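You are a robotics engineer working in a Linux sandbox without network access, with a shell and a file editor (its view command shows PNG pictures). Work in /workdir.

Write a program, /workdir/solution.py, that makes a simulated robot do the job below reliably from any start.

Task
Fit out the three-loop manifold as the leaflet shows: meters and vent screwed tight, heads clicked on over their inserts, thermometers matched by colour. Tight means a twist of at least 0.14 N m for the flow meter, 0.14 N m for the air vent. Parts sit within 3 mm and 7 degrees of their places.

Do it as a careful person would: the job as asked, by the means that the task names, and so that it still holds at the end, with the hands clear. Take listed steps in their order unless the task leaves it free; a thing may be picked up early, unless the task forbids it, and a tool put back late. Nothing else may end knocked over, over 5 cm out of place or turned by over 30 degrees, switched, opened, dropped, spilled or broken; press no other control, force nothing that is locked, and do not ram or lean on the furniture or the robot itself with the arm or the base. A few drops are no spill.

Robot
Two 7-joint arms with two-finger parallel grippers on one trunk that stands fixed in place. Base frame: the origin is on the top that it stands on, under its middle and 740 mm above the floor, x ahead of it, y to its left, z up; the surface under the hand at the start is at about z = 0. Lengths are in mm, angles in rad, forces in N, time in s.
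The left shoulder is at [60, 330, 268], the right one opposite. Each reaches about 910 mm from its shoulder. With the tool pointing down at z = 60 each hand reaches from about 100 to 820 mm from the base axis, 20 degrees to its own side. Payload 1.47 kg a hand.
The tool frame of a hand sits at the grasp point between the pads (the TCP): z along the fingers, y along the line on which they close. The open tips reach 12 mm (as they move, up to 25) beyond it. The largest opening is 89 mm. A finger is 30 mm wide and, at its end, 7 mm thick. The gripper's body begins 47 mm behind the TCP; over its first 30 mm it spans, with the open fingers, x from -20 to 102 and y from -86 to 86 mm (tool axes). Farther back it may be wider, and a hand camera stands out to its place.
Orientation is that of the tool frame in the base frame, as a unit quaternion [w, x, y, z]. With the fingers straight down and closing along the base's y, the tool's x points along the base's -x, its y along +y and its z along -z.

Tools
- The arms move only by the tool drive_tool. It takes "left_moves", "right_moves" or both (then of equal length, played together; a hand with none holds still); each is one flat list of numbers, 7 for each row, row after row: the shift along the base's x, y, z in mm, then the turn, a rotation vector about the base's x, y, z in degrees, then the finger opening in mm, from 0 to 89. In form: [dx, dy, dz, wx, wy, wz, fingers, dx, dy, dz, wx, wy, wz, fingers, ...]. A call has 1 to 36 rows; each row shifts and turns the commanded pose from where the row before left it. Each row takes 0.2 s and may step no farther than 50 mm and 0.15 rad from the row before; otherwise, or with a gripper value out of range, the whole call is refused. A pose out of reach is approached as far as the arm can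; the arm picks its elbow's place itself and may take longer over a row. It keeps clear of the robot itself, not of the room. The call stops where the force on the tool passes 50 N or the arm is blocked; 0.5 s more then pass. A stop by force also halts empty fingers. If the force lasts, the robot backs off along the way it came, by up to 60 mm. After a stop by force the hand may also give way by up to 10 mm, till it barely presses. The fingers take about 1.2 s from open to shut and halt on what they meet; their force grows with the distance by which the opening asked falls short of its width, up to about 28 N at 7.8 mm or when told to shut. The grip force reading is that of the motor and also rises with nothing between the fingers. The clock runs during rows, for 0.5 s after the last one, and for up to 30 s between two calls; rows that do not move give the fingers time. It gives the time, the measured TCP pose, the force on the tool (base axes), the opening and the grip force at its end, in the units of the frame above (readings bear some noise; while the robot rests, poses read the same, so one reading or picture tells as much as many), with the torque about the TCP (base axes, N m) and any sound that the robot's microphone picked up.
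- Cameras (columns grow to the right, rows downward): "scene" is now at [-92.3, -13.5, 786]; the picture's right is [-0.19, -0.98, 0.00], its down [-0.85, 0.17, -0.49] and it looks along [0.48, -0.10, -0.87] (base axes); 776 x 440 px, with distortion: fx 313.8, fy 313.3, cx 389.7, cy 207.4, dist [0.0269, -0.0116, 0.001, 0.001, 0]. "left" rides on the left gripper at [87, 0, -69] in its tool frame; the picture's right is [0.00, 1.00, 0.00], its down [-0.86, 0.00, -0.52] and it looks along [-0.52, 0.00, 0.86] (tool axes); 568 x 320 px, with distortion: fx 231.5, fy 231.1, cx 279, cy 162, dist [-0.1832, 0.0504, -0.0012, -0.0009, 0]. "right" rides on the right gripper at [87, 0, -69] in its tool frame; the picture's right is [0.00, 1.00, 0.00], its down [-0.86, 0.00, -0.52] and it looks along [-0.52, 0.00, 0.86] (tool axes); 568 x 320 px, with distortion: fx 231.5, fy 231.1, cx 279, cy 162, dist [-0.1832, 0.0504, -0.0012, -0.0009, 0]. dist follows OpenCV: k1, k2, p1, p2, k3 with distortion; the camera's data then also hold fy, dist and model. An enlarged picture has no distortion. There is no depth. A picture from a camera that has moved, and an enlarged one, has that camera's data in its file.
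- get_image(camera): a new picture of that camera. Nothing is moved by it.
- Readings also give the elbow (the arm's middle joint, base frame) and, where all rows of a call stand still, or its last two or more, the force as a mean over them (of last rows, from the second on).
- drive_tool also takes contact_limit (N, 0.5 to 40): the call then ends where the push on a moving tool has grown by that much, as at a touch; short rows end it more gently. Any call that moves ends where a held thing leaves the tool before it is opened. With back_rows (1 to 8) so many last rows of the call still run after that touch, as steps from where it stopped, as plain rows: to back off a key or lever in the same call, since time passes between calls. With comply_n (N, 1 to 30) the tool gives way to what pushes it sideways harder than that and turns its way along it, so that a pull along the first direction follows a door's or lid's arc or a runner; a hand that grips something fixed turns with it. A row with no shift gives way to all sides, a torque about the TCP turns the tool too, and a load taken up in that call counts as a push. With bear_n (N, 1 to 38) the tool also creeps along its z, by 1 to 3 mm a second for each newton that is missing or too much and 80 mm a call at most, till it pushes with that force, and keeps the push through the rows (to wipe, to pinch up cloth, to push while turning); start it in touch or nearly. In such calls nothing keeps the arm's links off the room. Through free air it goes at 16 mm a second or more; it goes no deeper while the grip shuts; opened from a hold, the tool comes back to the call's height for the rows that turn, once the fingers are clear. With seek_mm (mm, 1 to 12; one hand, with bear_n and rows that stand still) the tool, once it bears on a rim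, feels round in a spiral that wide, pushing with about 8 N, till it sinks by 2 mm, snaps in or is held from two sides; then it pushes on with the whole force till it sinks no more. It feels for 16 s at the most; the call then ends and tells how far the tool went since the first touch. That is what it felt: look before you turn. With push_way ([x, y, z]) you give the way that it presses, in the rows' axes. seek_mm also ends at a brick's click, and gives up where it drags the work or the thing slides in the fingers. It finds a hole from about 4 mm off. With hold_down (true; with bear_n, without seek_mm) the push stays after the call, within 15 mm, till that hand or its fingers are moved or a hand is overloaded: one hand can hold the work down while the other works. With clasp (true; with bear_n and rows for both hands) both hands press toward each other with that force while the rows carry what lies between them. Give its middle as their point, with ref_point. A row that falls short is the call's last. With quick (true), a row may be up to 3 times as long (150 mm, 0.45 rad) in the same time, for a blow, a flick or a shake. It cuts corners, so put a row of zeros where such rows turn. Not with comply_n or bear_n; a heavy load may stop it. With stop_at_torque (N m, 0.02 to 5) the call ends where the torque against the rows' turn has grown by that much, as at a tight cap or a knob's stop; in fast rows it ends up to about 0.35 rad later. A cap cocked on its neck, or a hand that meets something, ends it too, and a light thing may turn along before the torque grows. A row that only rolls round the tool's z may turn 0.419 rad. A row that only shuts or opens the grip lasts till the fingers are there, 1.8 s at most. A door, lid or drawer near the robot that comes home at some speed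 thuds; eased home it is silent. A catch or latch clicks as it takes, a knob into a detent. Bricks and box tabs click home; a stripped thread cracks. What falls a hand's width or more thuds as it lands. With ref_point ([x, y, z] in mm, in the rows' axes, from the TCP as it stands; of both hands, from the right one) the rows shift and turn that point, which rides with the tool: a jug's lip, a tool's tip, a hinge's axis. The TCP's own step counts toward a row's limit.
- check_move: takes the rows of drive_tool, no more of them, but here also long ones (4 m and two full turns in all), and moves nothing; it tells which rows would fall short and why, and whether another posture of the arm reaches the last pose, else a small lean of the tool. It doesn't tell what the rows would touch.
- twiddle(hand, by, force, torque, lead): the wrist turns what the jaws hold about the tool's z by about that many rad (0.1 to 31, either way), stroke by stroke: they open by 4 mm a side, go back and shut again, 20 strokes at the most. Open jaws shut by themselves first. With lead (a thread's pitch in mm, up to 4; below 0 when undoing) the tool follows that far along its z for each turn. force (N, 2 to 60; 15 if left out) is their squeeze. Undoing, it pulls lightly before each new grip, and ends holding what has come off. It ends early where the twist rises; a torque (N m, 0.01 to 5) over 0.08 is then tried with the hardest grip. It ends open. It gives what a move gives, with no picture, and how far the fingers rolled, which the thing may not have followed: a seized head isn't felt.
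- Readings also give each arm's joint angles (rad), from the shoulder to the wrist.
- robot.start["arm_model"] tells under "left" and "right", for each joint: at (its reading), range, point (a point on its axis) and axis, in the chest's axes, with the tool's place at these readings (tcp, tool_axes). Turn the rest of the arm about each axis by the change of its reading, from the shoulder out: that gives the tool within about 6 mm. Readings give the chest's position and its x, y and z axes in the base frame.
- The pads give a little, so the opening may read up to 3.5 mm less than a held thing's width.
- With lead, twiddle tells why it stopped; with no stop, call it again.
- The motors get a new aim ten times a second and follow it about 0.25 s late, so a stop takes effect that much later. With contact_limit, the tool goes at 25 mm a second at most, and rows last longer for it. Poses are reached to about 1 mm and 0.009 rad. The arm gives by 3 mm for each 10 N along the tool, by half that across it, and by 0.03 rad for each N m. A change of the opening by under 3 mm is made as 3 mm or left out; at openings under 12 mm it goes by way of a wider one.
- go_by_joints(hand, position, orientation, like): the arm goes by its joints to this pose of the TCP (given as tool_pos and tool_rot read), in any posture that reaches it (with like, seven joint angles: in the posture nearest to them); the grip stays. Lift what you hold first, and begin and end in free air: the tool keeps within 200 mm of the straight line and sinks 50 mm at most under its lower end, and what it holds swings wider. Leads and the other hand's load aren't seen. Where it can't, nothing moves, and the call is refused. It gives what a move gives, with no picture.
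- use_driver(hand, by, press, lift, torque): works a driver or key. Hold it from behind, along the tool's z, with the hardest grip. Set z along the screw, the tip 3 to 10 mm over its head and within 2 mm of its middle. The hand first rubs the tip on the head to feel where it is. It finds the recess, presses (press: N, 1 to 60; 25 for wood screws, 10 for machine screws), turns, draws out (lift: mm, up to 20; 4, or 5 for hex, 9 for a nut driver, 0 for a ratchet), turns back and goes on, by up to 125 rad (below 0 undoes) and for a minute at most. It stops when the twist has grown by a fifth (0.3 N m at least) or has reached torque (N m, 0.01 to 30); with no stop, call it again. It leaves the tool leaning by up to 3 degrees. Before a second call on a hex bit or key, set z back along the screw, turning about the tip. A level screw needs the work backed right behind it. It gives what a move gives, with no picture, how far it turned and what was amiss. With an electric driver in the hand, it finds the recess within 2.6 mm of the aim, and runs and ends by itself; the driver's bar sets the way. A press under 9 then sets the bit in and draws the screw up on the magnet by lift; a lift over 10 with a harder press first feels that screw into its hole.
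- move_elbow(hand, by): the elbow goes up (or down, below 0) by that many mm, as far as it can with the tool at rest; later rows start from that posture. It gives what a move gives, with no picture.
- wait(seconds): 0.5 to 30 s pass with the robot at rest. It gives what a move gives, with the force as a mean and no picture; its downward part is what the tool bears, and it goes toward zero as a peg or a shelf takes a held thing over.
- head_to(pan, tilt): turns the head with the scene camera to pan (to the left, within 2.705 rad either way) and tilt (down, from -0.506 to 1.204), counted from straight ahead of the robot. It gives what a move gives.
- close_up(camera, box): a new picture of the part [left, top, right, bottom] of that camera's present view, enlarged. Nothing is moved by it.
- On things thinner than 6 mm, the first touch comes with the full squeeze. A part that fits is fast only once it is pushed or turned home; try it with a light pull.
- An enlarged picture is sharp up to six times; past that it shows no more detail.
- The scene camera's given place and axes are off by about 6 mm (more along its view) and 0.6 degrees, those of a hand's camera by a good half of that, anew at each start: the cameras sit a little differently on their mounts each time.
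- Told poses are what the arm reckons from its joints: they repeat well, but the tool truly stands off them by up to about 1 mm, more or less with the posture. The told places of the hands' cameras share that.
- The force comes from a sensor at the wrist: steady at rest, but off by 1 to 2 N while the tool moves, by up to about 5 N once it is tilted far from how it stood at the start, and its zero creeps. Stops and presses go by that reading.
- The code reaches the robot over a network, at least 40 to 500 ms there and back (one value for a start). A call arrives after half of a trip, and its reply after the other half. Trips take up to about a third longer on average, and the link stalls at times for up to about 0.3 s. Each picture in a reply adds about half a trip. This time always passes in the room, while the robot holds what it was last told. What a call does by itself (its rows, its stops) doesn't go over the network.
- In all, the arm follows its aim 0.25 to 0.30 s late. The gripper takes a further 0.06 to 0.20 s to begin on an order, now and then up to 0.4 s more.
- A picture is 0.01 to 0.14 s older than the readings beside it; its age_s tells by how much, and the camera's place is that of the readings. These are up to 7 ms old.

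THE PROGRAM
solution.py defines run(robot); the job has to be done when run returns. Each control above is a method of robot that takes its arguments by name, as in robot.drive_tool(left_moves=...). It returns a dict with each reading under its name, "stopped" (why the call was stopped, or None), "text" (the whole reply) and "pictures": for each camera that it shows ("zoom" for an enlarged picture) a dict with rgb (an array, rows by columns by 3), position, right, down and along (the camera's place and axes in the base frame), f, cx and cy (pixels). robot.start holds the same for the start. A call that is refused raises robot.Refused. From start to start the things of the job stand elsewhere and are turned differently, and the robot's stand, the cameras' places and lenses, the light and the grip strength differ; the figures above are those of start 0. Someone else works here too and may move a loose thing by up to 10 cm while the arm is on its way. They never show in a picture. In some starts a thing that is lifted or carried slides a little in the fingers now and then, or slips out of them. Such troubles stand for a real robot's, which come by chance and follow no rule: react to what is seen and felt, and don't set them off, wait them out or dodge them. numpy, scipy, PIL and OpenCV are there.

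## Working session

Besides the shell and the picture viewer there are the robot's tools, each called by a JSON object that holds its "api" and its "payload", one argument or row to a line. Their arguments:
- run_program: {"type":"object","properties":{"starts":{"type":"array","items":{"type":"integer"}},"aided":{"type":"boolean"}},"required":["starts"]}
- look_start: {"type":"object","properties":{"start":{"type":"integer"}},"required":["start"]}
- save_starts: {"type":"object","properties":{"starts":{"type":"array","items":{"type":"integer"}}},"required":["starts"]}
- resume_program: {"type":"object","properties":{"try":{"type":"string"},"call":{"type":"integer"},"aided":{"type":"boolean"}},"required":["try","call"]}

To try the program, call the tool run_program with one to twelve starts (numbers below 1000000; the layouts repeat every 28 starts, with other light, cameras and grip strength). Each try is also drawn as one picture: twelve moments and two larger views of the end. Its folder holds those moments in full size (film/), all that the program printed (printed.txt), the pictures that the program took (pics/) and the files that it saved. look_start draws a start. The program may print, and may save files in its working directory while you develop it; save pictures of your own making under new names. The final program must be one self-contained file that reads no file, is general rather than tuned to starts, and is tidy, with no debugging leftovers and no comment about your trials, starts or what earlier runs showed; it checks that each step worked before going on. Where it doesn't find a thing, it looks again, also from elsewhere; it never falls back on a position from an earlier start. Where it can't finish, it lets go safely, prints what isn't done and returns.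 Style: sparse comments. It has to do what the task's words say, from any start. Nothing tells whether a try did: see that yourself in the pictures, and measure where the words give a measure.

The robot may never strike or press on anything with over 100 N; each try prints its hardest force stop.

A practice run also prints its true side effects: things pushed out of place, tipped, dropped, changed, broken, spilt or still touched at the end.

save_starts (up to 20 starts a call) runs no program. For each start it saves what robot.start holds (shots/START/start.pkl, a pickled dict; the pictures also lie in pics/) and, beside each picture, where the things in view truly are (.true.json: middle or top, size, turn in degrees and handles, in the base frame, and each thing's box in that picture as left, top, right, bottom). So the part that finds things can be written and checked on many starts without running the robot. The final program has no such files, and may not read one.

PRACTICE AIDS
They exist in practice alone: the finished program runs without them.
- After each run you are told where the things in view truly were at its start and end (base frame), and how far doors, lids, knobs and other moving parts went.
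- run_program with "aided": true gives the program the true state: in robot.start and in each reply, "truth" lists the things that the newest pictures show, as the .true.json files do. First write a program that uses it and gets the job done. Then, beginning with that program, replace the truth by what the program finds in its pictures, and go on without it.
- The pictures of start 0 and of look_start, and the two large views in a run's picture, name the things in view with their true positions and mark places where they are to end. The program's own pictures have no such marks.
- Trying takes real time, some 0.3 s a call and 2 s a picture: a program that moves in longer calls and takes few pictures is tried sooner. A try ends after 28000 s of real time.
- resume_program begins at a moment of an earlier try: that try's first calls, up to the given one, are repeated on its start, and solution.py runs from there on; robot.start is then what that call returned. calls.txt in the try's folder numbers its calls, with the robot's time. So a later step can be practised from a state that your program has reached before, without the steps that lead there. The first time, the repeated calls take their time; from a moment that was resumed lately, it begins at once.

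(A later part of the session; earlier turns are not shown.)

```bash
cd /workdir && wc -l src/* && cat src/9_job.py
```

```text
   257 src/1_base.py
    75 src/2_kit.py
   207 src/3_view.py
   129 src/4_body.py
   297 src/5_motion.py
   106 src/6_scene.py
   213 src/7_find.py
   235 src/8_plan.py
   233 src/9_bench.py
   312 src/9_job.py
  2064 total


# ---------------------------------------------------------------- the job

TWIST, LEAD = 0.28, 1.5     # N m to which threads are tightened, mm per turn
APPROACH = 26               # height over a mouth at which a held part is measured for the last time
DETOUR = 2.5                # cost of putting a part down and taking it anew


def fit_hold(hold, view, p, R):
    """The hold as a view from the hand at this pose shows it; the part may have slid between the pads."""
    foot, axes = hold.part_at(p, R)
    pivot = p + 12 * R[:, 2]

    def pose_of(x):
        twist = turn(R[:, 1] * x[3])
        return pivot + R @ x[:3] + twist @ (foot - pivot), twist @ axes

    best = fit_edges(hold.kind.body, [view], pose_of, np.zeros(4), vec(1.2, 0.3, 1.2, 0.02), (2.5, 1.2))
    if best.support < 0.75:
        sag = unit(-R[2] * (1, 0, 1))
        starts = [vec(*sag * slide, angle) for slide, angle in grid((0, 6), (-0.2, 0, 0.2))]
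        fits = [fit_edges(hold.kind.body, [view], pose_of, x, vec(4, 0.3, 4, 0.15), (4, 2, 1.2)) for x in starts]
        best = max([best] + fits, key=lambda fit: fit.support + 0.08 * (fit is best))
    seen, axes = pose_of(best.x)
    if best.support < 0.3 or (norm(seen - foot) < 1.5 and abs(best.x[3]) < 0.045):
        return hold
    return replace(hold, p=(p - seen) @ axes, R=axes.T @ R)


def line_up(arm, hold, foot):
    """The tool pose at which a part, held like this, stands upright with its foot at a point."""
    p, R = arm.pose
    R = between(hold.part_at(p, R)[1][:, 2], Z) @ R
    return foot + R @ hold.R.T @ hold.p, R


class Fitter:
    """Brings the parts to their ports one by one and fastens them."""

    def __init__(self, robot):
        self.bench = Bench(robot)

    def fit_out(self):
        self.bench.take_stock()
        for port in self.bench.ports:
            self.complete(port)

    def complete(self, port):
        for attempt in range(14):
            try:
                if port.part is None:
                    self.fetch(port, attempt)
                if port.part:
                    return self.fasten(port)
            except Trouble as trouble:
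                print(f"{port.kind.name}: {trouble}")
                self.recover()
        raise Trouble(f"a {port.kind.name} could not be fitted")

    def recover(self):
        """Leaves both hands empty and in free air."""
        for arm in self.bench.arms:
            for _ in range(3):
                with suppress(Trouble):
                    if self.still_holds(arm):
                        self.put_down(arm)
            with suppress(Trouble):
                if arm.hold:
                    self.lower(arm, arm.pose[0] * (1, 1, 0))
                arm.withdraw()
            arm.above = None

    # ------------------------------------------------------------ taking

    def fetch(self, port, attempt):
        """Brings a part nearer to its port: into it if it can be gripped for that, else to a better place."""
        bench = self.bench
        part = bench.locate(port.kind)
        goals = port_goals(port.foot(port.kind.entry))
        direct = self.plan(part, side_holds(part.kind), lambda arm: goals)
        aside = self.plan_aside(part) if direct.cost > DETOUR + 1 else direct
        part.failures += 1
        if direct.arm and direct.cost <= aside.cost + DETOUR + attempt:
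            self.take(part, direct)
            self.set_in(direct.arm, port, direct.setting)
        elif aside.arm:
            self.take(part, aside)
            self.put_down(aside.arm, aside.setting)
        else:
            self.unblock(part)

    def plan(self, part, holds, goals_for):
        """The best grasp of either arm; after failures other ones get their chance."""
        bench, jitter = self.bench, 0.5 * min(part.failures, 3)
        grasps = [Planner(arm, bench.obstacles(but=part), goals_for(arm)).grasp(part, holds, bench.dice, jitter)
                  for arm in bench.arms_for(part.middle)]
        return min(grasps, key=lambda grasp: grasp.cost, default=Grasp(np.inf))

    def resting_goals(self, arm, part, uprights):
        """Poses on the table in which an arm may leave a part, handy for the arms that get to its port."""
        bench = self.bench
        mouth = next(port.mouth for port in bench.ports if port.kind is part.kind and not port.is_done)
        takers = [other for other in bench.arms_for(mouth) if norm((mouth - other.other.shoulder)[:2]) > 230]
        return table_goals(part.kind, bench.free_spots(arm, part), uprights, takers)

    def plan_aside(self, part):
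        return self.plan(part, side_holds(part.kind) + pinches(part.kind),
                         lambda arm: self.resting_goals(arm, part, [part.axis[2] > 0.75]))

    def unblock(self, part):
        raise Trouble("it cannot be gripped")

    def take(self, part, grasp):
        bench, arm, hold, stand = self.bench, grasp.arm, grasp.hold, grasp.stand
        arm.hover(stand)
        arm.grip(grasp.opening)
        shapes = bench.obstacles(but=part)
        seen = refine(part, [arm.view(part.middle, 55)], shapes)
        shift = (seen.middle - part.middle) @ stand.R[:, 1]
        if (seen.score < 0.25 and part.failures < 3) or abs(shift) > 4:
            raise Trouble("it is no longer where it was")
        target = stand.p + stand.R[:, 1] * shift * (seen.score > 0.4) * 0.7
        arm.glide(target + stand.rise * way_up(stand.R), stand.R)
        if arm.glide(target, step=3, contact_limit=4) and norm(arm.pose[0] - target) > 2.5:
            raise Trouble("the fingers met something on their way down")
        gap = arm.grip(0)
        if not (hold.width - 4 < gap < hold.width + 2 if hold.is_firm else gap > 8):
            arm.grip(max(grasp.opening, gap + 4))
            raise Trouble(f"the fingers shut to {gap:.0f} mm, not on the part as planned")
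        p, R = arm.pose
        miss = (p - stand.p) @ R * (1, 0, 1)
        arm.hold = replace(hold, p=hold.p + hold.R @ miss)
        bench.parts.remove(part)
        if distance(bench.holders, part.p + 3 * part.axis, 1) > 0:
            way = way_out(shapes, part, p, R, hold.width)
            if way.any():
                arm.glide(p + way + 3 * Z, step=3, contact_limit=6)
        arm.withdraw()

    # ------------------------------------------------------------ carrying and putting

    def still_holds(self, arm):
        if arm.hold and arm.gap < arm.hold.width - 4:
            self.bench.link.call("wait", seconds=1)
            if arm.gap < 2.5:
                self.bench.last_seen[arm.hold.kind] = arm.pose[0]
                arm.hold = None
            else:
                arm.hold = replace(arm.hold, width=arm.gap, is_firm=False)
        return arm.hold is not None

    def measure_hold(self, arm):
        """Checks how the part sits in the fingers; tells how far its foot has strayed from what was thought."""
        if not self.still_holds(arm):
            raise Trouble("it slipped out of the fingers")
        before = self.held_part(arm)
        if arm.hold.is_firm:
            arm.hold = fit_hold(arm.hold, arm.view(before.middle, 45), *arm.pose)
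        return norm(self.held_part(arm).p - before.p)

    def held_part(self, arm):
        foot, axes = arm.hold.part_at(*arm.pose)
        return Part(arm.hold.kind, foot, axes[:, 2], CREDIBLE + 0.2)

    def carry(self, arm, goals, stand):
        """Brings the held part over the stand, or else over the best of the goals that the arm gets to."""
        for _ in range(4):
            stand = stand or Planner(arm, self.bench.obstacles(), goals).setting(arm.hold)
            if stand.p is None:
                break
            with suppress(Trouble):
                arm.hover(stand)
                return stand
            self.measure_hold(arm)
            stand = None
        raise Trouble("it cannot be brought to its place as it is held")

    def let_go(self, arm):
        arm.hold = None
        arm.grip(min(arm.gap + RELEASE, WIDEST))

    def lower(self, arm, target):
        """Lowers the held part until it bears on something, and leaves it there."""
        arm.above = arm.above or arm.pose[0][2]
        arm.glide(target, step=2, contact_limit=3)
        if self.still_holds(arm):
            self.bench.parts.append(self.held_part(arm))
            self.let_go(arm)
        arm.withdraw()

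    def put_down(self, arm, stand=None):
        arm.withdraw()
        if self.measure_hold(arm) > 4:
            stand = None
        stand = self.carry(arm, self.resting_goals(arm, self.held_part(arm), [False, True]), stand)
        arm.glide(stand.p + 22 * way_up(stand.R), stand.R, step=10, contact_limit=5)
        self.lower(arm, stand.p - 20 * way_up(stand.R))

    def set_in(self, arm, port, stand):
        """Puts the held part into the mouth of its port and lets go."""
        kind, goals = port.kind, port_goals(port.foot(port.kind.entry))
        self.carry(arm, goals, stand if self.measure_hold(arm) < 4 else None)
        for _ in range(4):
            if not arm.hold.is_firm:
                break
            stopped = arm.glide(*line_up(arm, arm.hold, port.foot(-APPROACH)), step=10, contact_limit=5)
            if self.measure_hold(arm) > 4:
                self.carry(arm, goals, None)
            elif not stopped and self.enter(arm, port):
                if kind is INSERT:
                    arm.press(22, self.held_part(arm).p[2] - port.foot(kind.seat + 1)[2])
                port.fill(kind.entry)
                self.let_go(arm)
                return arm.withdraw()
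        raise Trouble("it does not go into the port")

    def enter(self, arm, port):
        """Lowers the held part into the mouth, feeling round for it if need be; tells whether it is in."""
        def is_in():
            return arm.gap < 2.5 or port.mouth[2] - self.held_part(arm).p[2] > port.kind.caught

        arm.glide(*line_up(arm, arm.hold, port.foot(4 - APPROACH)), step=3)
        arm.glide(arm.pose[0] - (APPROACH + port.kind.entry) * Z, step=1.8, contact_limit=3)
        arm.push(9, 7)
        if not is_in():
            arm.drive(arm.rows_to(arm.pose[0]) * 4, seek_mm=5, bear_n=6, push_way=[0, 0, -1])
        return is_in()

    # ------------------------------------------------------------ fastening

    def come_over(self, port):
        """Brings a hand over the part in a port; gives its arm and the way in which it is to touch the part."""
        bench, kind = self.bench, port.kind
        goals = port_goals(port.foot(kind.seat))
        ways = [(top_hold(kind), touches(kind)[0])] if kind in (METER, VENT) else [(t, t) for t in touches(kind)]
        for _ in range(4):
            planners = [Planner(arm, bench.obstacles(but=port.part), goals) for arm in bench.arms_for(port.mouth)]
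            choices = [(planner.setting(hold), planner.arm, touch) for planner in planners for hold, touch in ways]
            stand, arm, touch = min(choices, key=lambda way: way[0].cost + 0.7 * way[1].is_parked + way[2].cost)
            if stand.p is None:
                break
            with suppress(Trouble):
                arm.hover(stand)
                arm.grip(touch.width)
                return arm, touch
        raise Trouble("no hand gets over its port")

    def feel(self, arm, port, touch):
        """Sets the finger tips on the part in a port; tells how far it stands above its seat."""
        seated, R = line_up(arm, touch, port.foot(port.kind.seat))
        above = seated + (port.kind.seat + 10) * Z
        if arm.pose[0][2] < above[2] - 3:
            arm.glide(vec(*arm.pose[0][:2], above[2]), step=8)
        arm.glide(above, R, step=12, contact_limit=4)
        arm.grip(touch.width)
        arm.glide(seated - 6 * Z, step=1.5, contact_limit=2.5)
        excess = arm.pose[0][2] - seated[2]
        if excess < -4:
            port.part = None
            self.bench.last_seen[port.kind] = port.mouth
            raise Trouble("it is not in its port")
        port.fill(port.kind.seat - excess)
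        return excess

    def screw(self, arm, port):
        """Turns the part in a port until it is tight."""
        hold = top_hold(port.kind)
        arm.glide(arm.pose[0] + 7 * Z)
        arm.grip(hold.width + 13)
        target = port.part.p + hold.p
        if arm.glide(target, step=3, contact_limit=4) and norm(arm.pose[0] - target) > 2.5:
            raise Trouble("the fingers do not get round it")
        for _ in range(4):
            reply = self.bench.link.call("twiddle", hand=arm.hand, by=25, force=15, torque=TWIST, lead=LEAD)
            arm.opening = arm.gap
            if "rose to the torque" in reply["text"]:
                return
        raise Trouble("it does not get tight")

    def fasten(self, port):
        """Screws or presses the part in a port home, and feels that it is."""
        arm, touch = self.come_over(port)
        excess = self.feel(arm, port, touch)
        if port.kind in (METER, VENT):
            self.screw(arm, port)
            excess = self.feel(arm, port, touch)
        else:
            is_fast = port.kind is not HEAD
            for force in (34, 43) if port.kind in (INSERT, HEAD) else (6, 12):
                if excess > 1.2 or not is_fast:
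                    is_fast |= arm.press(force, excess + 3)
                    excess = self.feel(arm, port, touch)
        arm.withdraw()
        if excess > 2:
            raise Trouble(f"it stands {excess:.0f} mm above its seat")
        port.is_done = True


def run(robot):
    fitter = Fitter(robot)
    try:
        fitter.fit_out()
    except Trouble as trouble:
        print(f"Stopped: {trouble}")
        fitter.recover()
    for arm in fitter.bench.arms:
        with suppress(Trouble):
            arm.park()
    missing = [kind.name for k, (kind, _) in enumerate(PORTS)
               if not fitter.bench.ports or not fitter.bench.ports[k].is_done]
    print("Not done: " + ", ".join(missing) if missing else "The manifold is fitted out.")
```

```bash
cd /workdir && cat src/8_plan.py && cat src/9_bench.py
```

```text
# ---------------------------------------------------------------- choosing grasps

STEEPEST = rad(67)
AZIMUTHS = rad(np.arange(0, 360, 15))
RELEASE = 9


@dataclass(eq=False)
class Hold:
    """A part between the pads: the tool's pose in the part's frame."""
    kind: Kind
    p: np.ndarray
    R: np.ndarray
    width: float
    cost: float = 0.0
    is_firm: bool = True

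    def part_at(self, p, R):
        """The part's pose when the tool has this one."""
        return p - R @ self.R.T @ self.p, R @ self.R.T

    @property
    def balls(self):
        body = self.kind.body
        balls = np.array([(0, 0, z, r + 1) for z0, z1, r, *_ in body.tiers
                          for z in np.linspace(z0 + 3, z1 - 3, int((z1 - z0) / 14) + 2)])
        return np.hstack([(balls[:, :3] - self.p) @ self.R, balls[:, 3:]])


@cache
def side_holds(kind):
    """Ways to hold a part across its axis."""
    found = []
    for rank, (z0, z1, r) in enumerate(kind.grips):
        tip, balls = tip_reach(2 * r), hand_balls(2 * r + 3.2)
        line = Z * np.linspace(z0, z1, 30)[:, None]
        anchors = np.linspace(z0, z1, 7)[1::2] if z1 - z0 > 20 else [(z0 + z1) / 2]
        leans = rad([0, 15, 28, 37, 45, 53, 62, 76, 90, 105, 120, 135, 150])
        for lean, flip, anchor, across, depth in grid(leans, (0, np.pi), anchors, (-9, -4.5, 0, 4.5, 9), (2, 5, 9, 15)):
            R = spin(1, lean) @ DOWN @ spin(2, flip)
            p = Z * anchor - R @ vec(across, 0, tip - depth)
            x, _, z = ((line - p) @ R).T
            inset = np.min([15 - np.abs(x), tip - z, z - tip + PAD_LENGTH], 0)
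            length = (z1 - z0) * (inset > 1.5).mean()
            if length > 6 and (distance(kind.body.shapes, carried(balls, p, R), 50) - balls[:, 3]).min() > 1.3:
                cost = 0.08 * max(min(z1 - z0, 20) - length, 0) + 0.1 * max(8 - inset.max(), 0) + 0.01 * abs(across)
                found.append(Hold(kind, p, R, 2 * r, cost + 1.5 * rank))
    return found


@cache
def pinches(kind):
    """Ways to pinch a lying part askew or by its ends; they serve to move it aside."""
    found = []
    middle = Z * kind.body.length / 2
    skin = kind.body.surface(1.0) - middle
    for skew in rad([angle for angle in range(10, 360, 10) if angle != 180]):
        R = spin(1, np.pi / 2) @ DOWN @ spin(2, skew)
        x, y, z = (skin @ R).T
        ends = [(x[end], z[end]) for end in (y < y.min() + 1.2, y > y.max() - 1.2)]
        width = 2 * round(np.ptp(y) / 2)
        for across, depth in grid(np.arange(-16, 17, 4), (0, 3, 7, 11)):
            insets = [np.minimum(15 - np.abs(x + across), depth + 1 - z) for x, z in ends]
            touches = [x[inset > 2.5] for (x, _), inset in zip(ends, insets)]
            if all(map(len, touches)):
                askew = np.abs(touches[0][:, None] - touches[1]).min() / width
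                cost = 1.0 + 3 * askew + 0.2 * max(8 - min(map(max, insets)), 0)
                if askew < 0.45:
                    p = middle - R @ vec(across, -(y.min() + y.max()) / 2, tip_reach(width) - depth)
                    found.append(Hold(kind, p, R, width, cost, is_firm=False))
    return found


@cache
def touches(kind):
    """Ways to set the finger tips on top of a part: upright, or else leaning on their edge."""
    opening, top = (8, 26) if kind is INSERT else (0, kind.body.length)
    found = [Hold(kind, Z * (top + tip_reach(opening)), DOWN, opening)]
    for lean, flip in grid(rad([20, 32, 42]), (0, np.pi)):
        R = spin(1, lean) @ DOWN @ spin(2, flip)
        edge = vec(-15 * np.sign(R[2, 0]), 0, tip_reach(opening))
        found.append(Hold(kind, Z * top - R @ edge, R, opening, 2.0))
    return found


def top_hold(kind):
    """The way to hold a part from above, for screwing it."""
    low, high, radius = kind.grips[0]
    return Hold(kind, Z * (max(low + 1, high - 24) + tip_reach(2 * radius)), DOWN, 2 * radius)


def way_up(R):
    """The way in which a tool rises without moving across its pads."""
    return unit(Z - R[..., 2:, 1] * R[..., 1])


def leeway(shapes, p, R, openings, rises=(0,)):
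    """The clearance of the hand at tool poses (n) over these finger openings and heights above them."""
    balls = np.vstack([hand_balls(opening)[:None if k == 0 else -24] for k, opening in enumerate(openings)])
    centres = carried(balls, p, R)
    up = way_up(R)[:, None]
    return np.min([clearance(shapes, centres + rise * up, balls[:, 3], 8) for rise in rises], 0)


@dataclass
class Stand:
    """A tool pose at the work, and the posture above it from which the hand goes straight there."""
    p: np.ndarray
    R: np.ndarray
    rise: float
    q: np.ndarray
    cost: float


@dataclass
class Grasp:
    """How an arm takes a part, and where it lets go of it."""
    cost: float
    arm: Arm = None
    hold: Hold = None
    opening: float = 0.0
    stand: Stand = None
    setting: Stand = None


class Planner:
    """Finds how one arm takes a part and sets it down at one of the goals (places, rotations, costs)."""

    def __init__(self, arm, shapes, goals):
        self.arm, self.shapes, self.goals = arm, shapes + TRUNK, goals
        self.reaches, self.settings = {}, {}

    def stand(self, p, R, rise):
        key = tuple((p / 25).round()), tuple(R.round(2).ravel())
        if key not in self.reaches:
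            low, cost = self.arm.posture(p, R, pull=0.01)
            high = None if low is None else self.arm.posture(p + rise * way_up(R), R, near=low, pull=2.0)[0]
            cost += 2 * self.arm.misses_near(p, R) + 0.004 * max(norm(p - self.arm.shoulder) - 600, 0)
            self.reaches[key] = cost if high is not None and np.abs(high - low).max() < 0.7 else np.inf, low
        cost, low = self.reaches[key]
        return Stand(p, R, rise, low, cost)

    def setting(self, hold):
        """The best stand for letting go of a part that is held like this."""
        if hold not in self.settings:
            places, turns, costs = self.goals
            p, R = places + turns @ hold.p, turns @ hold.R
            tilts = np.arccos(np.clip(-R[:, 2, 2], -1, 1))
            rows = np.flatnonzero((tilts < STEEPEST + 0.1) & (np.abs(R[:, 2, 1]) < 0.3))
            room = leeway(self.shapes, p[rows], R[rows], (hold.width + RELEASE, hold.width), (0, 14, 35))
            costs = costs[rows] + 0.12 * (8 - room) + 0.5 * tilts[rows] ** 2
            best = Stand(None, None, 0, None, np.inf)
            for k in np.argsort(costs):
                if room[k] > 1.5 and costs[k] < best.cost - 0.2:
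                    stand = self.stand(p[rows[k]], R[rows[k]], max(70, 125 - p[rows[k], 2]))
                    stand.cost += costs[k]
                    best = min(best, stand, key=lambda choice: choice.cost)
            self.settings[hold] = best
        return self.settings[hold]

    def grasp(self, part, holds, dice, jitter=0.0):
        """The best way to take a part by one of these holds."""
        flat = spin(2, np.arctan2(-part.axis[1], -part.axis[0])) @ spin(1, -angle_of(part.axis, Z))
        turns = flat @ spin(2, AZIMUTHS)
        usable = [hold for hold in holds if ((self.goals[1] @ hold.R)[:, 2, 2] < -np.cos(STEEPEST)).any()]
        which = np.repeat(np.arange(len(usable)), len(turns))
        p = np.concatenate([part.p + turns @ hold.p for hold in usable])
        R = np.concatenate([turns @ hold.R for hold in usable])
        widths = np.array([hold.width for hold in usable])[which]
        tilts, slopes = np.arccos(np.clip(-R[:, 2, 2], -1, 1)), np.abs(R[:, 2, 1])
        costs = np.array([hold.cost for hold in usable])[which] + 0.5 * tilts ** 2 + 2.5 * slopes
        costs += jitter * dice.random(len(costs))
        lowest = p[:, 2] + tip_reach(widths) * R[:, 2, 2] - 15.5 * np.abs(R[:, 2, 0]) - (widths / 2 + 9) * slopes
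        rows = np.flatnonzero((tilts < STEEPEST) & (slopes < 0.53) & (lowest > 1.5))
        rows = rows[np.argsort(costs[rows])]
        near = [shape for shape in self.shapes if shape.distance(part.middle[None])[0] < 300]
        best = Grasp(np.inf)
        for start in range(0, len(rows), 400):
            chunk = rows[start:start + 400]
            if costs[chunk[0]] + 1.0 > best.cost:
                break
            slack, openings = np.zeros(len(chunk)), np.zeros(len(chunk))
            for width in np.unique(widths[chunk]):
                for margin in (2.5, 4.5, 7.0):
                    ok = np.flatnonzero((widths[chunk] == width) & (slack >= {2.5: 0, 4.5: 2.5, 7.0: 4.5}[margin]))
                    opening = width + 2 * margin
                    room = leeway(near, p[chunk[ok]], R[chunk[ok]], (opening, width))
                    ok, room = ok[room > 1], room[room > 1]
                    above = leeway(near + part.shapes, p[chunk[ok]], R[chunk[ok]], (opening,), (12, 28, 50))
                    room = np.minimum(np.minimum(room, above), margin)
                    better = room > slack[ok] - 0.3
                    slack[ok[better]], openings[ok[better]] = room[better], opening
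            totals = costs[chunk] + 0.11 * np.maximum(5.5 - slack, 0) ** 2
            for k in np.argsort(totals):
                if slack[k] > 1 and totals[k] + 1.0 < best.cost:
                    row, hold = chunk[k], usable[which[chunk[k]]]
                    stand = self.stand(p[row], R[row], max(55, 85 - lowest[row]))
                    total = totals[k] + stand.cost
                    if total < best.cost:
                        total += self.setting(hold).cost
                    if total < best.cost:
                        best = Grasp(total, self.arm, hold, openings[k], stand, self.setting(hold))
        return best


def port_goals(foot):
    return np.tile(foot, (len(AZIMUTHS), 1)), spin(2, AZIMUTHS), np.zeros(len(AZIMUTHS))


def table_goals(kind, spots, uprights, arms):
    """Poses in which a part stands or lies at these spots, each with the cost for one of the arms to take it anew."""
    rank, azimuth, upright = grid(np.arange(len(spots)), AZIMUTHS[::3], uprights).T
    turns = spin(2, azimuth) @ spin(1, (upright - 1) * np.pi / 2)
    axes = turns[:, :, 2]
    middles = spots[rank.astype(int)] * (1, 1, 0) + kind.body.rest_height(axes[:, 2])[:, None] * Z
    tools = turns @ spin(1, (1 - upright) * np.pi / 4) @ DOWN
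    costs = [min(arm.posture(middle + 15 * Z, R @ spin(2, flip), pull=0)[1] for arm in arms for flip in (0, np.pi))
             for middle, R in zip(middles, tools)]
    return middles - axes * kind.body.length / 2, turns, np.minimum(costs, 4) + 0.05 * rank


def way_out(shapes, part, p, R, width):
    """The sideways shift from which a gripped part and the fingers can be lifted most freely."""
    skin = part.p + part.kind.body.surface(5.0) @ part.R.T
    fingers = hand_balls(width)[:-24]
    centres = np.vstack([skin, carried(fingers, p, R)])
    radii = np.concatenate([np.zeros(len(skin)), fingers[:, 3]])
    shifts = grid(np.arange(-21, 22, 3), np.arange(-21, 22, 3), [0])
    steps = [(0.5, 3), (1, 3), (1, 12), (1, 22), (1, 34), (1, 48), (1, 64)]
    near = [shape for shape in shapes if shape.distance(part.middle[None])[0] < 110]
    room = np.mean([np.minimum((distance(near, centres + (share * shifts + rise * Z)[:, None], 14) - radii).min(1), 1.5)
                    for share, rise in steps], 0)
    return shifts[np.argmax(room - 0.06 * norm(shifts, axis=1))]


# ---------------------------------------------------------------- keeping track of the table

UNSEEN = [box((120, 800), (-800, 800), (0, 150)), box((430, 800), (-520, 520), (0, 265))]
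TABLE_CELLS = grid(np.arange(0, 561, 35), np.arange(-770, 771, 35), [15])
CREDIBLE = 0.45


@dataclass(eq=False)
class Port:
    """A place on the manifold, with the part that stands in it."""
    kind: Kind
    mouth: np.ndarray
    part: Part = None
    is_done: bool = False

    def foot(self, depth):
        return self.mouth - depth * Z

    def fill(self, depth):
        self.part = Part(self.kind, self.foot(depth), Z)


class Bench:
    """What is known of the things on the table, and the ways to look for them."""

    def __init__(self, robot):
        self.link = Link(robot)
        self.dice = np.random.default_rng(0)
        self.manifold, self.clutter = [], UNSEEN
        self.holders, self.parts, self.ports = [], [], []
        self.overview, self.last_seen = None, {}
        self.arms = [Arm(self.link, hand, self.obstacles) for hand in HANDS]
        self.arms[0].other, self.arms[1].other = self.arms[::-1]

    def fixtures(self):
        """All that is known to be neither wood nor a loose part."""
        fitted = [shape for port in self.ports if port.part for shape in port.part.shapes]
        return self.manifold[1:] + self.clutter + fitted

    def obstacles(self, but=None):
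        loose = [shape for part in self.parts for shape in part.shapes]
        shapes = self.manifold[:1] + self.fixtures() + self.holders + loose
        return [shape for shape in shapes if not but or shape not in but.shapes]

    def arms_for(self, point):
        """The arms that may reach a point, the nearer one first."""
        arms = sorted(self.arms, key=lambda arm: norm(arm.shoulder - point))
        return [arm for arm in arms if norm(arm.shoulder - point) < 820]

    def look(self, arm, point, reach, half_height, slants, bearings=None, away=()):
        if bearings is None:
            bearings = np.arange(-180, 180, 45) + self.dice.uniform(0, 45)
        arm.aim(point, reach, slants, bearings, away)
        arm.grip(WIDEST)
        view = arm.view(point, half_height)
        view.blinds.append(rod(arm.shoulder, link_frames(arm.hand, arm.joints)[3][0], 70))
        return view

    def scan(self, arm, cells, first, slants):
        """Gives views that together show these cells of the table, beginning near a point."""
        while len(cells) > 1:
            seed = cells[norm(cells - first, axis=1).argmin()]
            point = cells[norm(cells - seed, axis=1) < 190].mean(0)
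            try:
                view = self.look(arm, point, 400, 135, slants)
            except Trouble:
                cells = cells[(norm(cells - point, axis=1) > 60) & (norm(cells - seed, axis=1) > 40)]
                continue
            tried = norm(cells - point, axis=1) < max(50, norm(cells - point, axis=1).min() + 1)
            cells = cells[~tried & ~self.in_sight(view, cells)]
            yield view

    def in_sight(self, view, points):
        blinds = view.blinds + self.fixtures() + TRUNK
        return view.shows(view.project(points), 22) & ~hidden(blinds, points, view.eye, 0, 8, view.eye[2], 60)

    def cells(self):
        """The cells of the table on which a part may lie."""
        return TABLE_CELLS[distance(self.clutter + TRUNK, TABLE_CELLS, 10) > 5]

    def find_manifold(self):
        """A first place for the manifold from the head's camera; notes what stands round it."""
        height, width = self.link.robot.start["pictures"]["scene"]["rgb"].shape[:2]
        for pan, tilt in ((0.0, 0.98), (0.35, 1.1), (-0.35, 1.1)):
            self.link.call("head_to", pan=pan, tilt=tilt)
            reply = self.link.call("close_up", camera="scene", box=[0, 0, width, height])
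            view = View(next(iter(reply["pictures"].values())), "scene", np.ones(3), np.zeros(6))
            view.balance(table_gain(view, grid(np.arange(60, 450, 15), np.arange(-450, 450, 15), [0])))
            p, R, score = spot_manifold(view)
            if score > 3:
                self.overview, self.clutter = view, spot_leaflet(view) + spot_clutter(view)
                self.manifold = [shape.moved(p, R) for shape in manifold_shapes()]
                return p, R
        raise Trouble("the manifold is not to be seen")

    def view_ports(self, arm, middle):
        """Views of the empty manifold from all round, which also show how the camera sits on the hand."""
        views = []
        for bearing, reach, slants in ((-125, 290, (0, 22)), (-45, 220, (22, 35)), (45, 220, (0, 22)),
                                       (125, 290, (22, 35))):
            for spread in (0, 25, 50):
                with suppress(Trouble):
                    views.append(self.look(arm, middle, reach, 100, slants, (bearing - spread, bearing + spread)))
                    break
        return views

    def take_stock(self):
        """Finds the manifold, the holders and the parts."""
        for arm in self.arms * 2:
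            with suppress(Trouble):
                arm.park()
        p, R = self.find_manifold()
        cells = self.cells()
        cells = cells[(np.abs(cells[:, 1] - p[1]) < 620) & (distance(self.manifold[:1], cells, 10) > 3.1)]
        close, wide = [], {}
        for arm in self.arms:
            close += self.view_ports(arm, p + R @ vec(0, 10, 85))
            own = cells[((cells[:, 1] - p[1]) * arm.side > 150) & (cells[:, 0] > 20) & (cells[:, 0] < 500)]
            wide[arm] = list(self.scan(arm, own, p, (0, 20, 35)))
            arm.gain = np.median([table_gain(view, own * (1, 1, 0)) for view in wide[arm]], 0)
        spotted = p
        p, R, mounts = fit_manifold(close, p, R)
        self.manifold = [shape.moved(p, R) for shape in manifold_shapes()]
        self.clutter = [shape.moved(p - spotted, np.eye(3)) for shape in self.clutter]
        self.ports = [Port(kind, p + R @ mouth) for kind, mouth in PORTS]
        for arm, views in wide.items():
            arm.mount = mounts[arm.hand]
            for view in views:
                view.remount(arm.mount)
                view.balance(arm.gain)
        for half in HOLDERS:
            known = self.obstacles() + TRUNK
            found = [find_holder(half, views, known) for views in wide.values()]
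            score, holder = max(found, key=lambda choice: choice[0])
            if score > 0.3:
                self.holders.append(holder)
        for views in wide.values():
            self.note(views)

    def note(self, views, near=None):
        """Takes in the parts that these views show; gives them."""
        found = find_parts(views, self.fixtures() + TRUNK, self.holders + self.manifold[:1], self.dice, near)
        found = [part for part in found if distance(self.clutter + TRUNK, part.middle, 10) > 0]
        for old in list(self.parts):
            same = [new for new in found if norm(new.middle - old.middle) < (28 if new.kind is old.kind else 14)]
            for new in same:
                new.failures = old.failures
            if same and same[0].sightings < 2 and same[0].score < min(0.5, old.score):
                found.remove(same[0])
            elif same or (near and norm((old.middle - near[0])[:2]) < 70
                          and all(self.in_sight(view, old.middle[None])[0] for view in views)):
                self.parts.remove(old)
        self.parts += found
        return found

    def inspect(self, point):
        """Takes a close look at a place from two sides; gives the parts that are there."""
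        for arm in self.arms_for(point):
            with suppress(Trouble):
                views = [self.look(arm, point, 300, 85, (0, 20, 35))]
                views.append(self.look(arm, point, 290, 85, (22, 35, 0, 48), away=[views[0].eye]))
                break
        else:
            raise Trouble(f"no camera can be aimed at {point.round()}")
        for k, holder in enumerate(self.holders):
            if holder.distance(point[None])[0] < 70:
                known = [shape for shape in self.obstacles() + TRUNK if shape is not holder]
                score, found = find_holder(holder.half, views, known, holder)
                if score > 0.4:
                    self.holders[k] = found
        return self.note(views, (point, 110))

    def search(self, kind):
        """Looks over the table until a part of this kind turns up, first where one was last seen."""
        first = self.last_seen.get(kind, self.manifold[0].centre)
        cells = self.cells()
        slants = (0, 20, 35) if self.dice.random() < 0.5 else (20, 35, 0)
        for radius in (140, 330, 2000):
            inside = norm((cells - first)[:, :2], axis=1) < radius
            ring, cells = cells[inside], cells[~inside]
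            for arm in self.arms_for(first * (1, 1, 0)) if radius < 2000 else self.arms:
                own = ring[ring[:, 1] * arm.side >= 0] if radius > 140 else ring
                for view in self.scan(arm, own, first, slants):
                    if any(part.kind is kind and part.score > 0.4 for part in self.note([view])):
                        return

    def promise(self, part):
        """How good a choice a part is to be taken next."""
        room = distance(self.obstacles(but=part) + TRUNK, part.middle, 60)
        return room + 300 * min(part.score, 0.55) - 40 * part.failures

    def check(self, guess, least=CREDIBLE):
        """The part at a guess, freshly measured, or None."""
        found = []
        with suppress(Trouble):
            found = self.inspect(np.minimum(guess.middle, (np.inf, np.inf, 45)))
        found = [part for part in found if part.kind is guess.kind and part.score > least
                 and part.sightings and norm((part.middle - guess.middle)[:2]) < 45]
        if guess in self.parts:
            self.parts.remove(guess)
        if guess.score > CREDIBLE:
            self.last_seen[guess.kind] = guess.middle
        return min(found, key=lambda part: norm(part.middle - guess.middle), default=None)

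    def locate(self, kind):
        """A loose part of this kind, freshly measured."""
        for attempt in range(6):
            guesses = [part for part in self.parts if part.kind is kind]
            if not any(guess.score > 0.4 for guess in guesses) and (attempt or not guesses):
                self.search(kind)
                guesses = [part for part in self.parts if part.kind is kind]
            if not guesses:
                break
            part = self.check(max(guesses, key=self.promise), CREDIBLE - 0.02 * attempt)
            if part:
                return part
        raise Trouble(f"no {kind.name} is to be found")

    def free_spots(self, arm, part):
        """Places on the bare table, near a part and handy for this arm, at which it can be put down."""
        spots = grid(np.arange(100, 430, 25), np.arange(-650, 651, 25), [20])
        room = distance(self.obstacles(but=part) + TRUNK, spots, 110)
        bare = self.overview.share(TABLE, spots[:, None] + grid((-45, 0, 45), (-45, 0, 45), [-20])).mean(1)
        stretch = np.maximum(np.abs(norm((spots - arm.shoulder)[:, :2], axis=1) - 380) - 70, 0)
        cost = 0.002 * norm(spots - part.middle, axis=1) - 0.02 * room + 5 * (room < 60) + 0.008 * stretch - bare
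        cost -= 0.006 * distance(self.clutter, spots, 170)
        chosen = []
        for k in np.argsort(cost):
            if len(chosen) < 3 and all(norm(spots[k] - other) > 70 for other in chosen):
                chosen.append(spots[k])
        return np.array(chosen)
```

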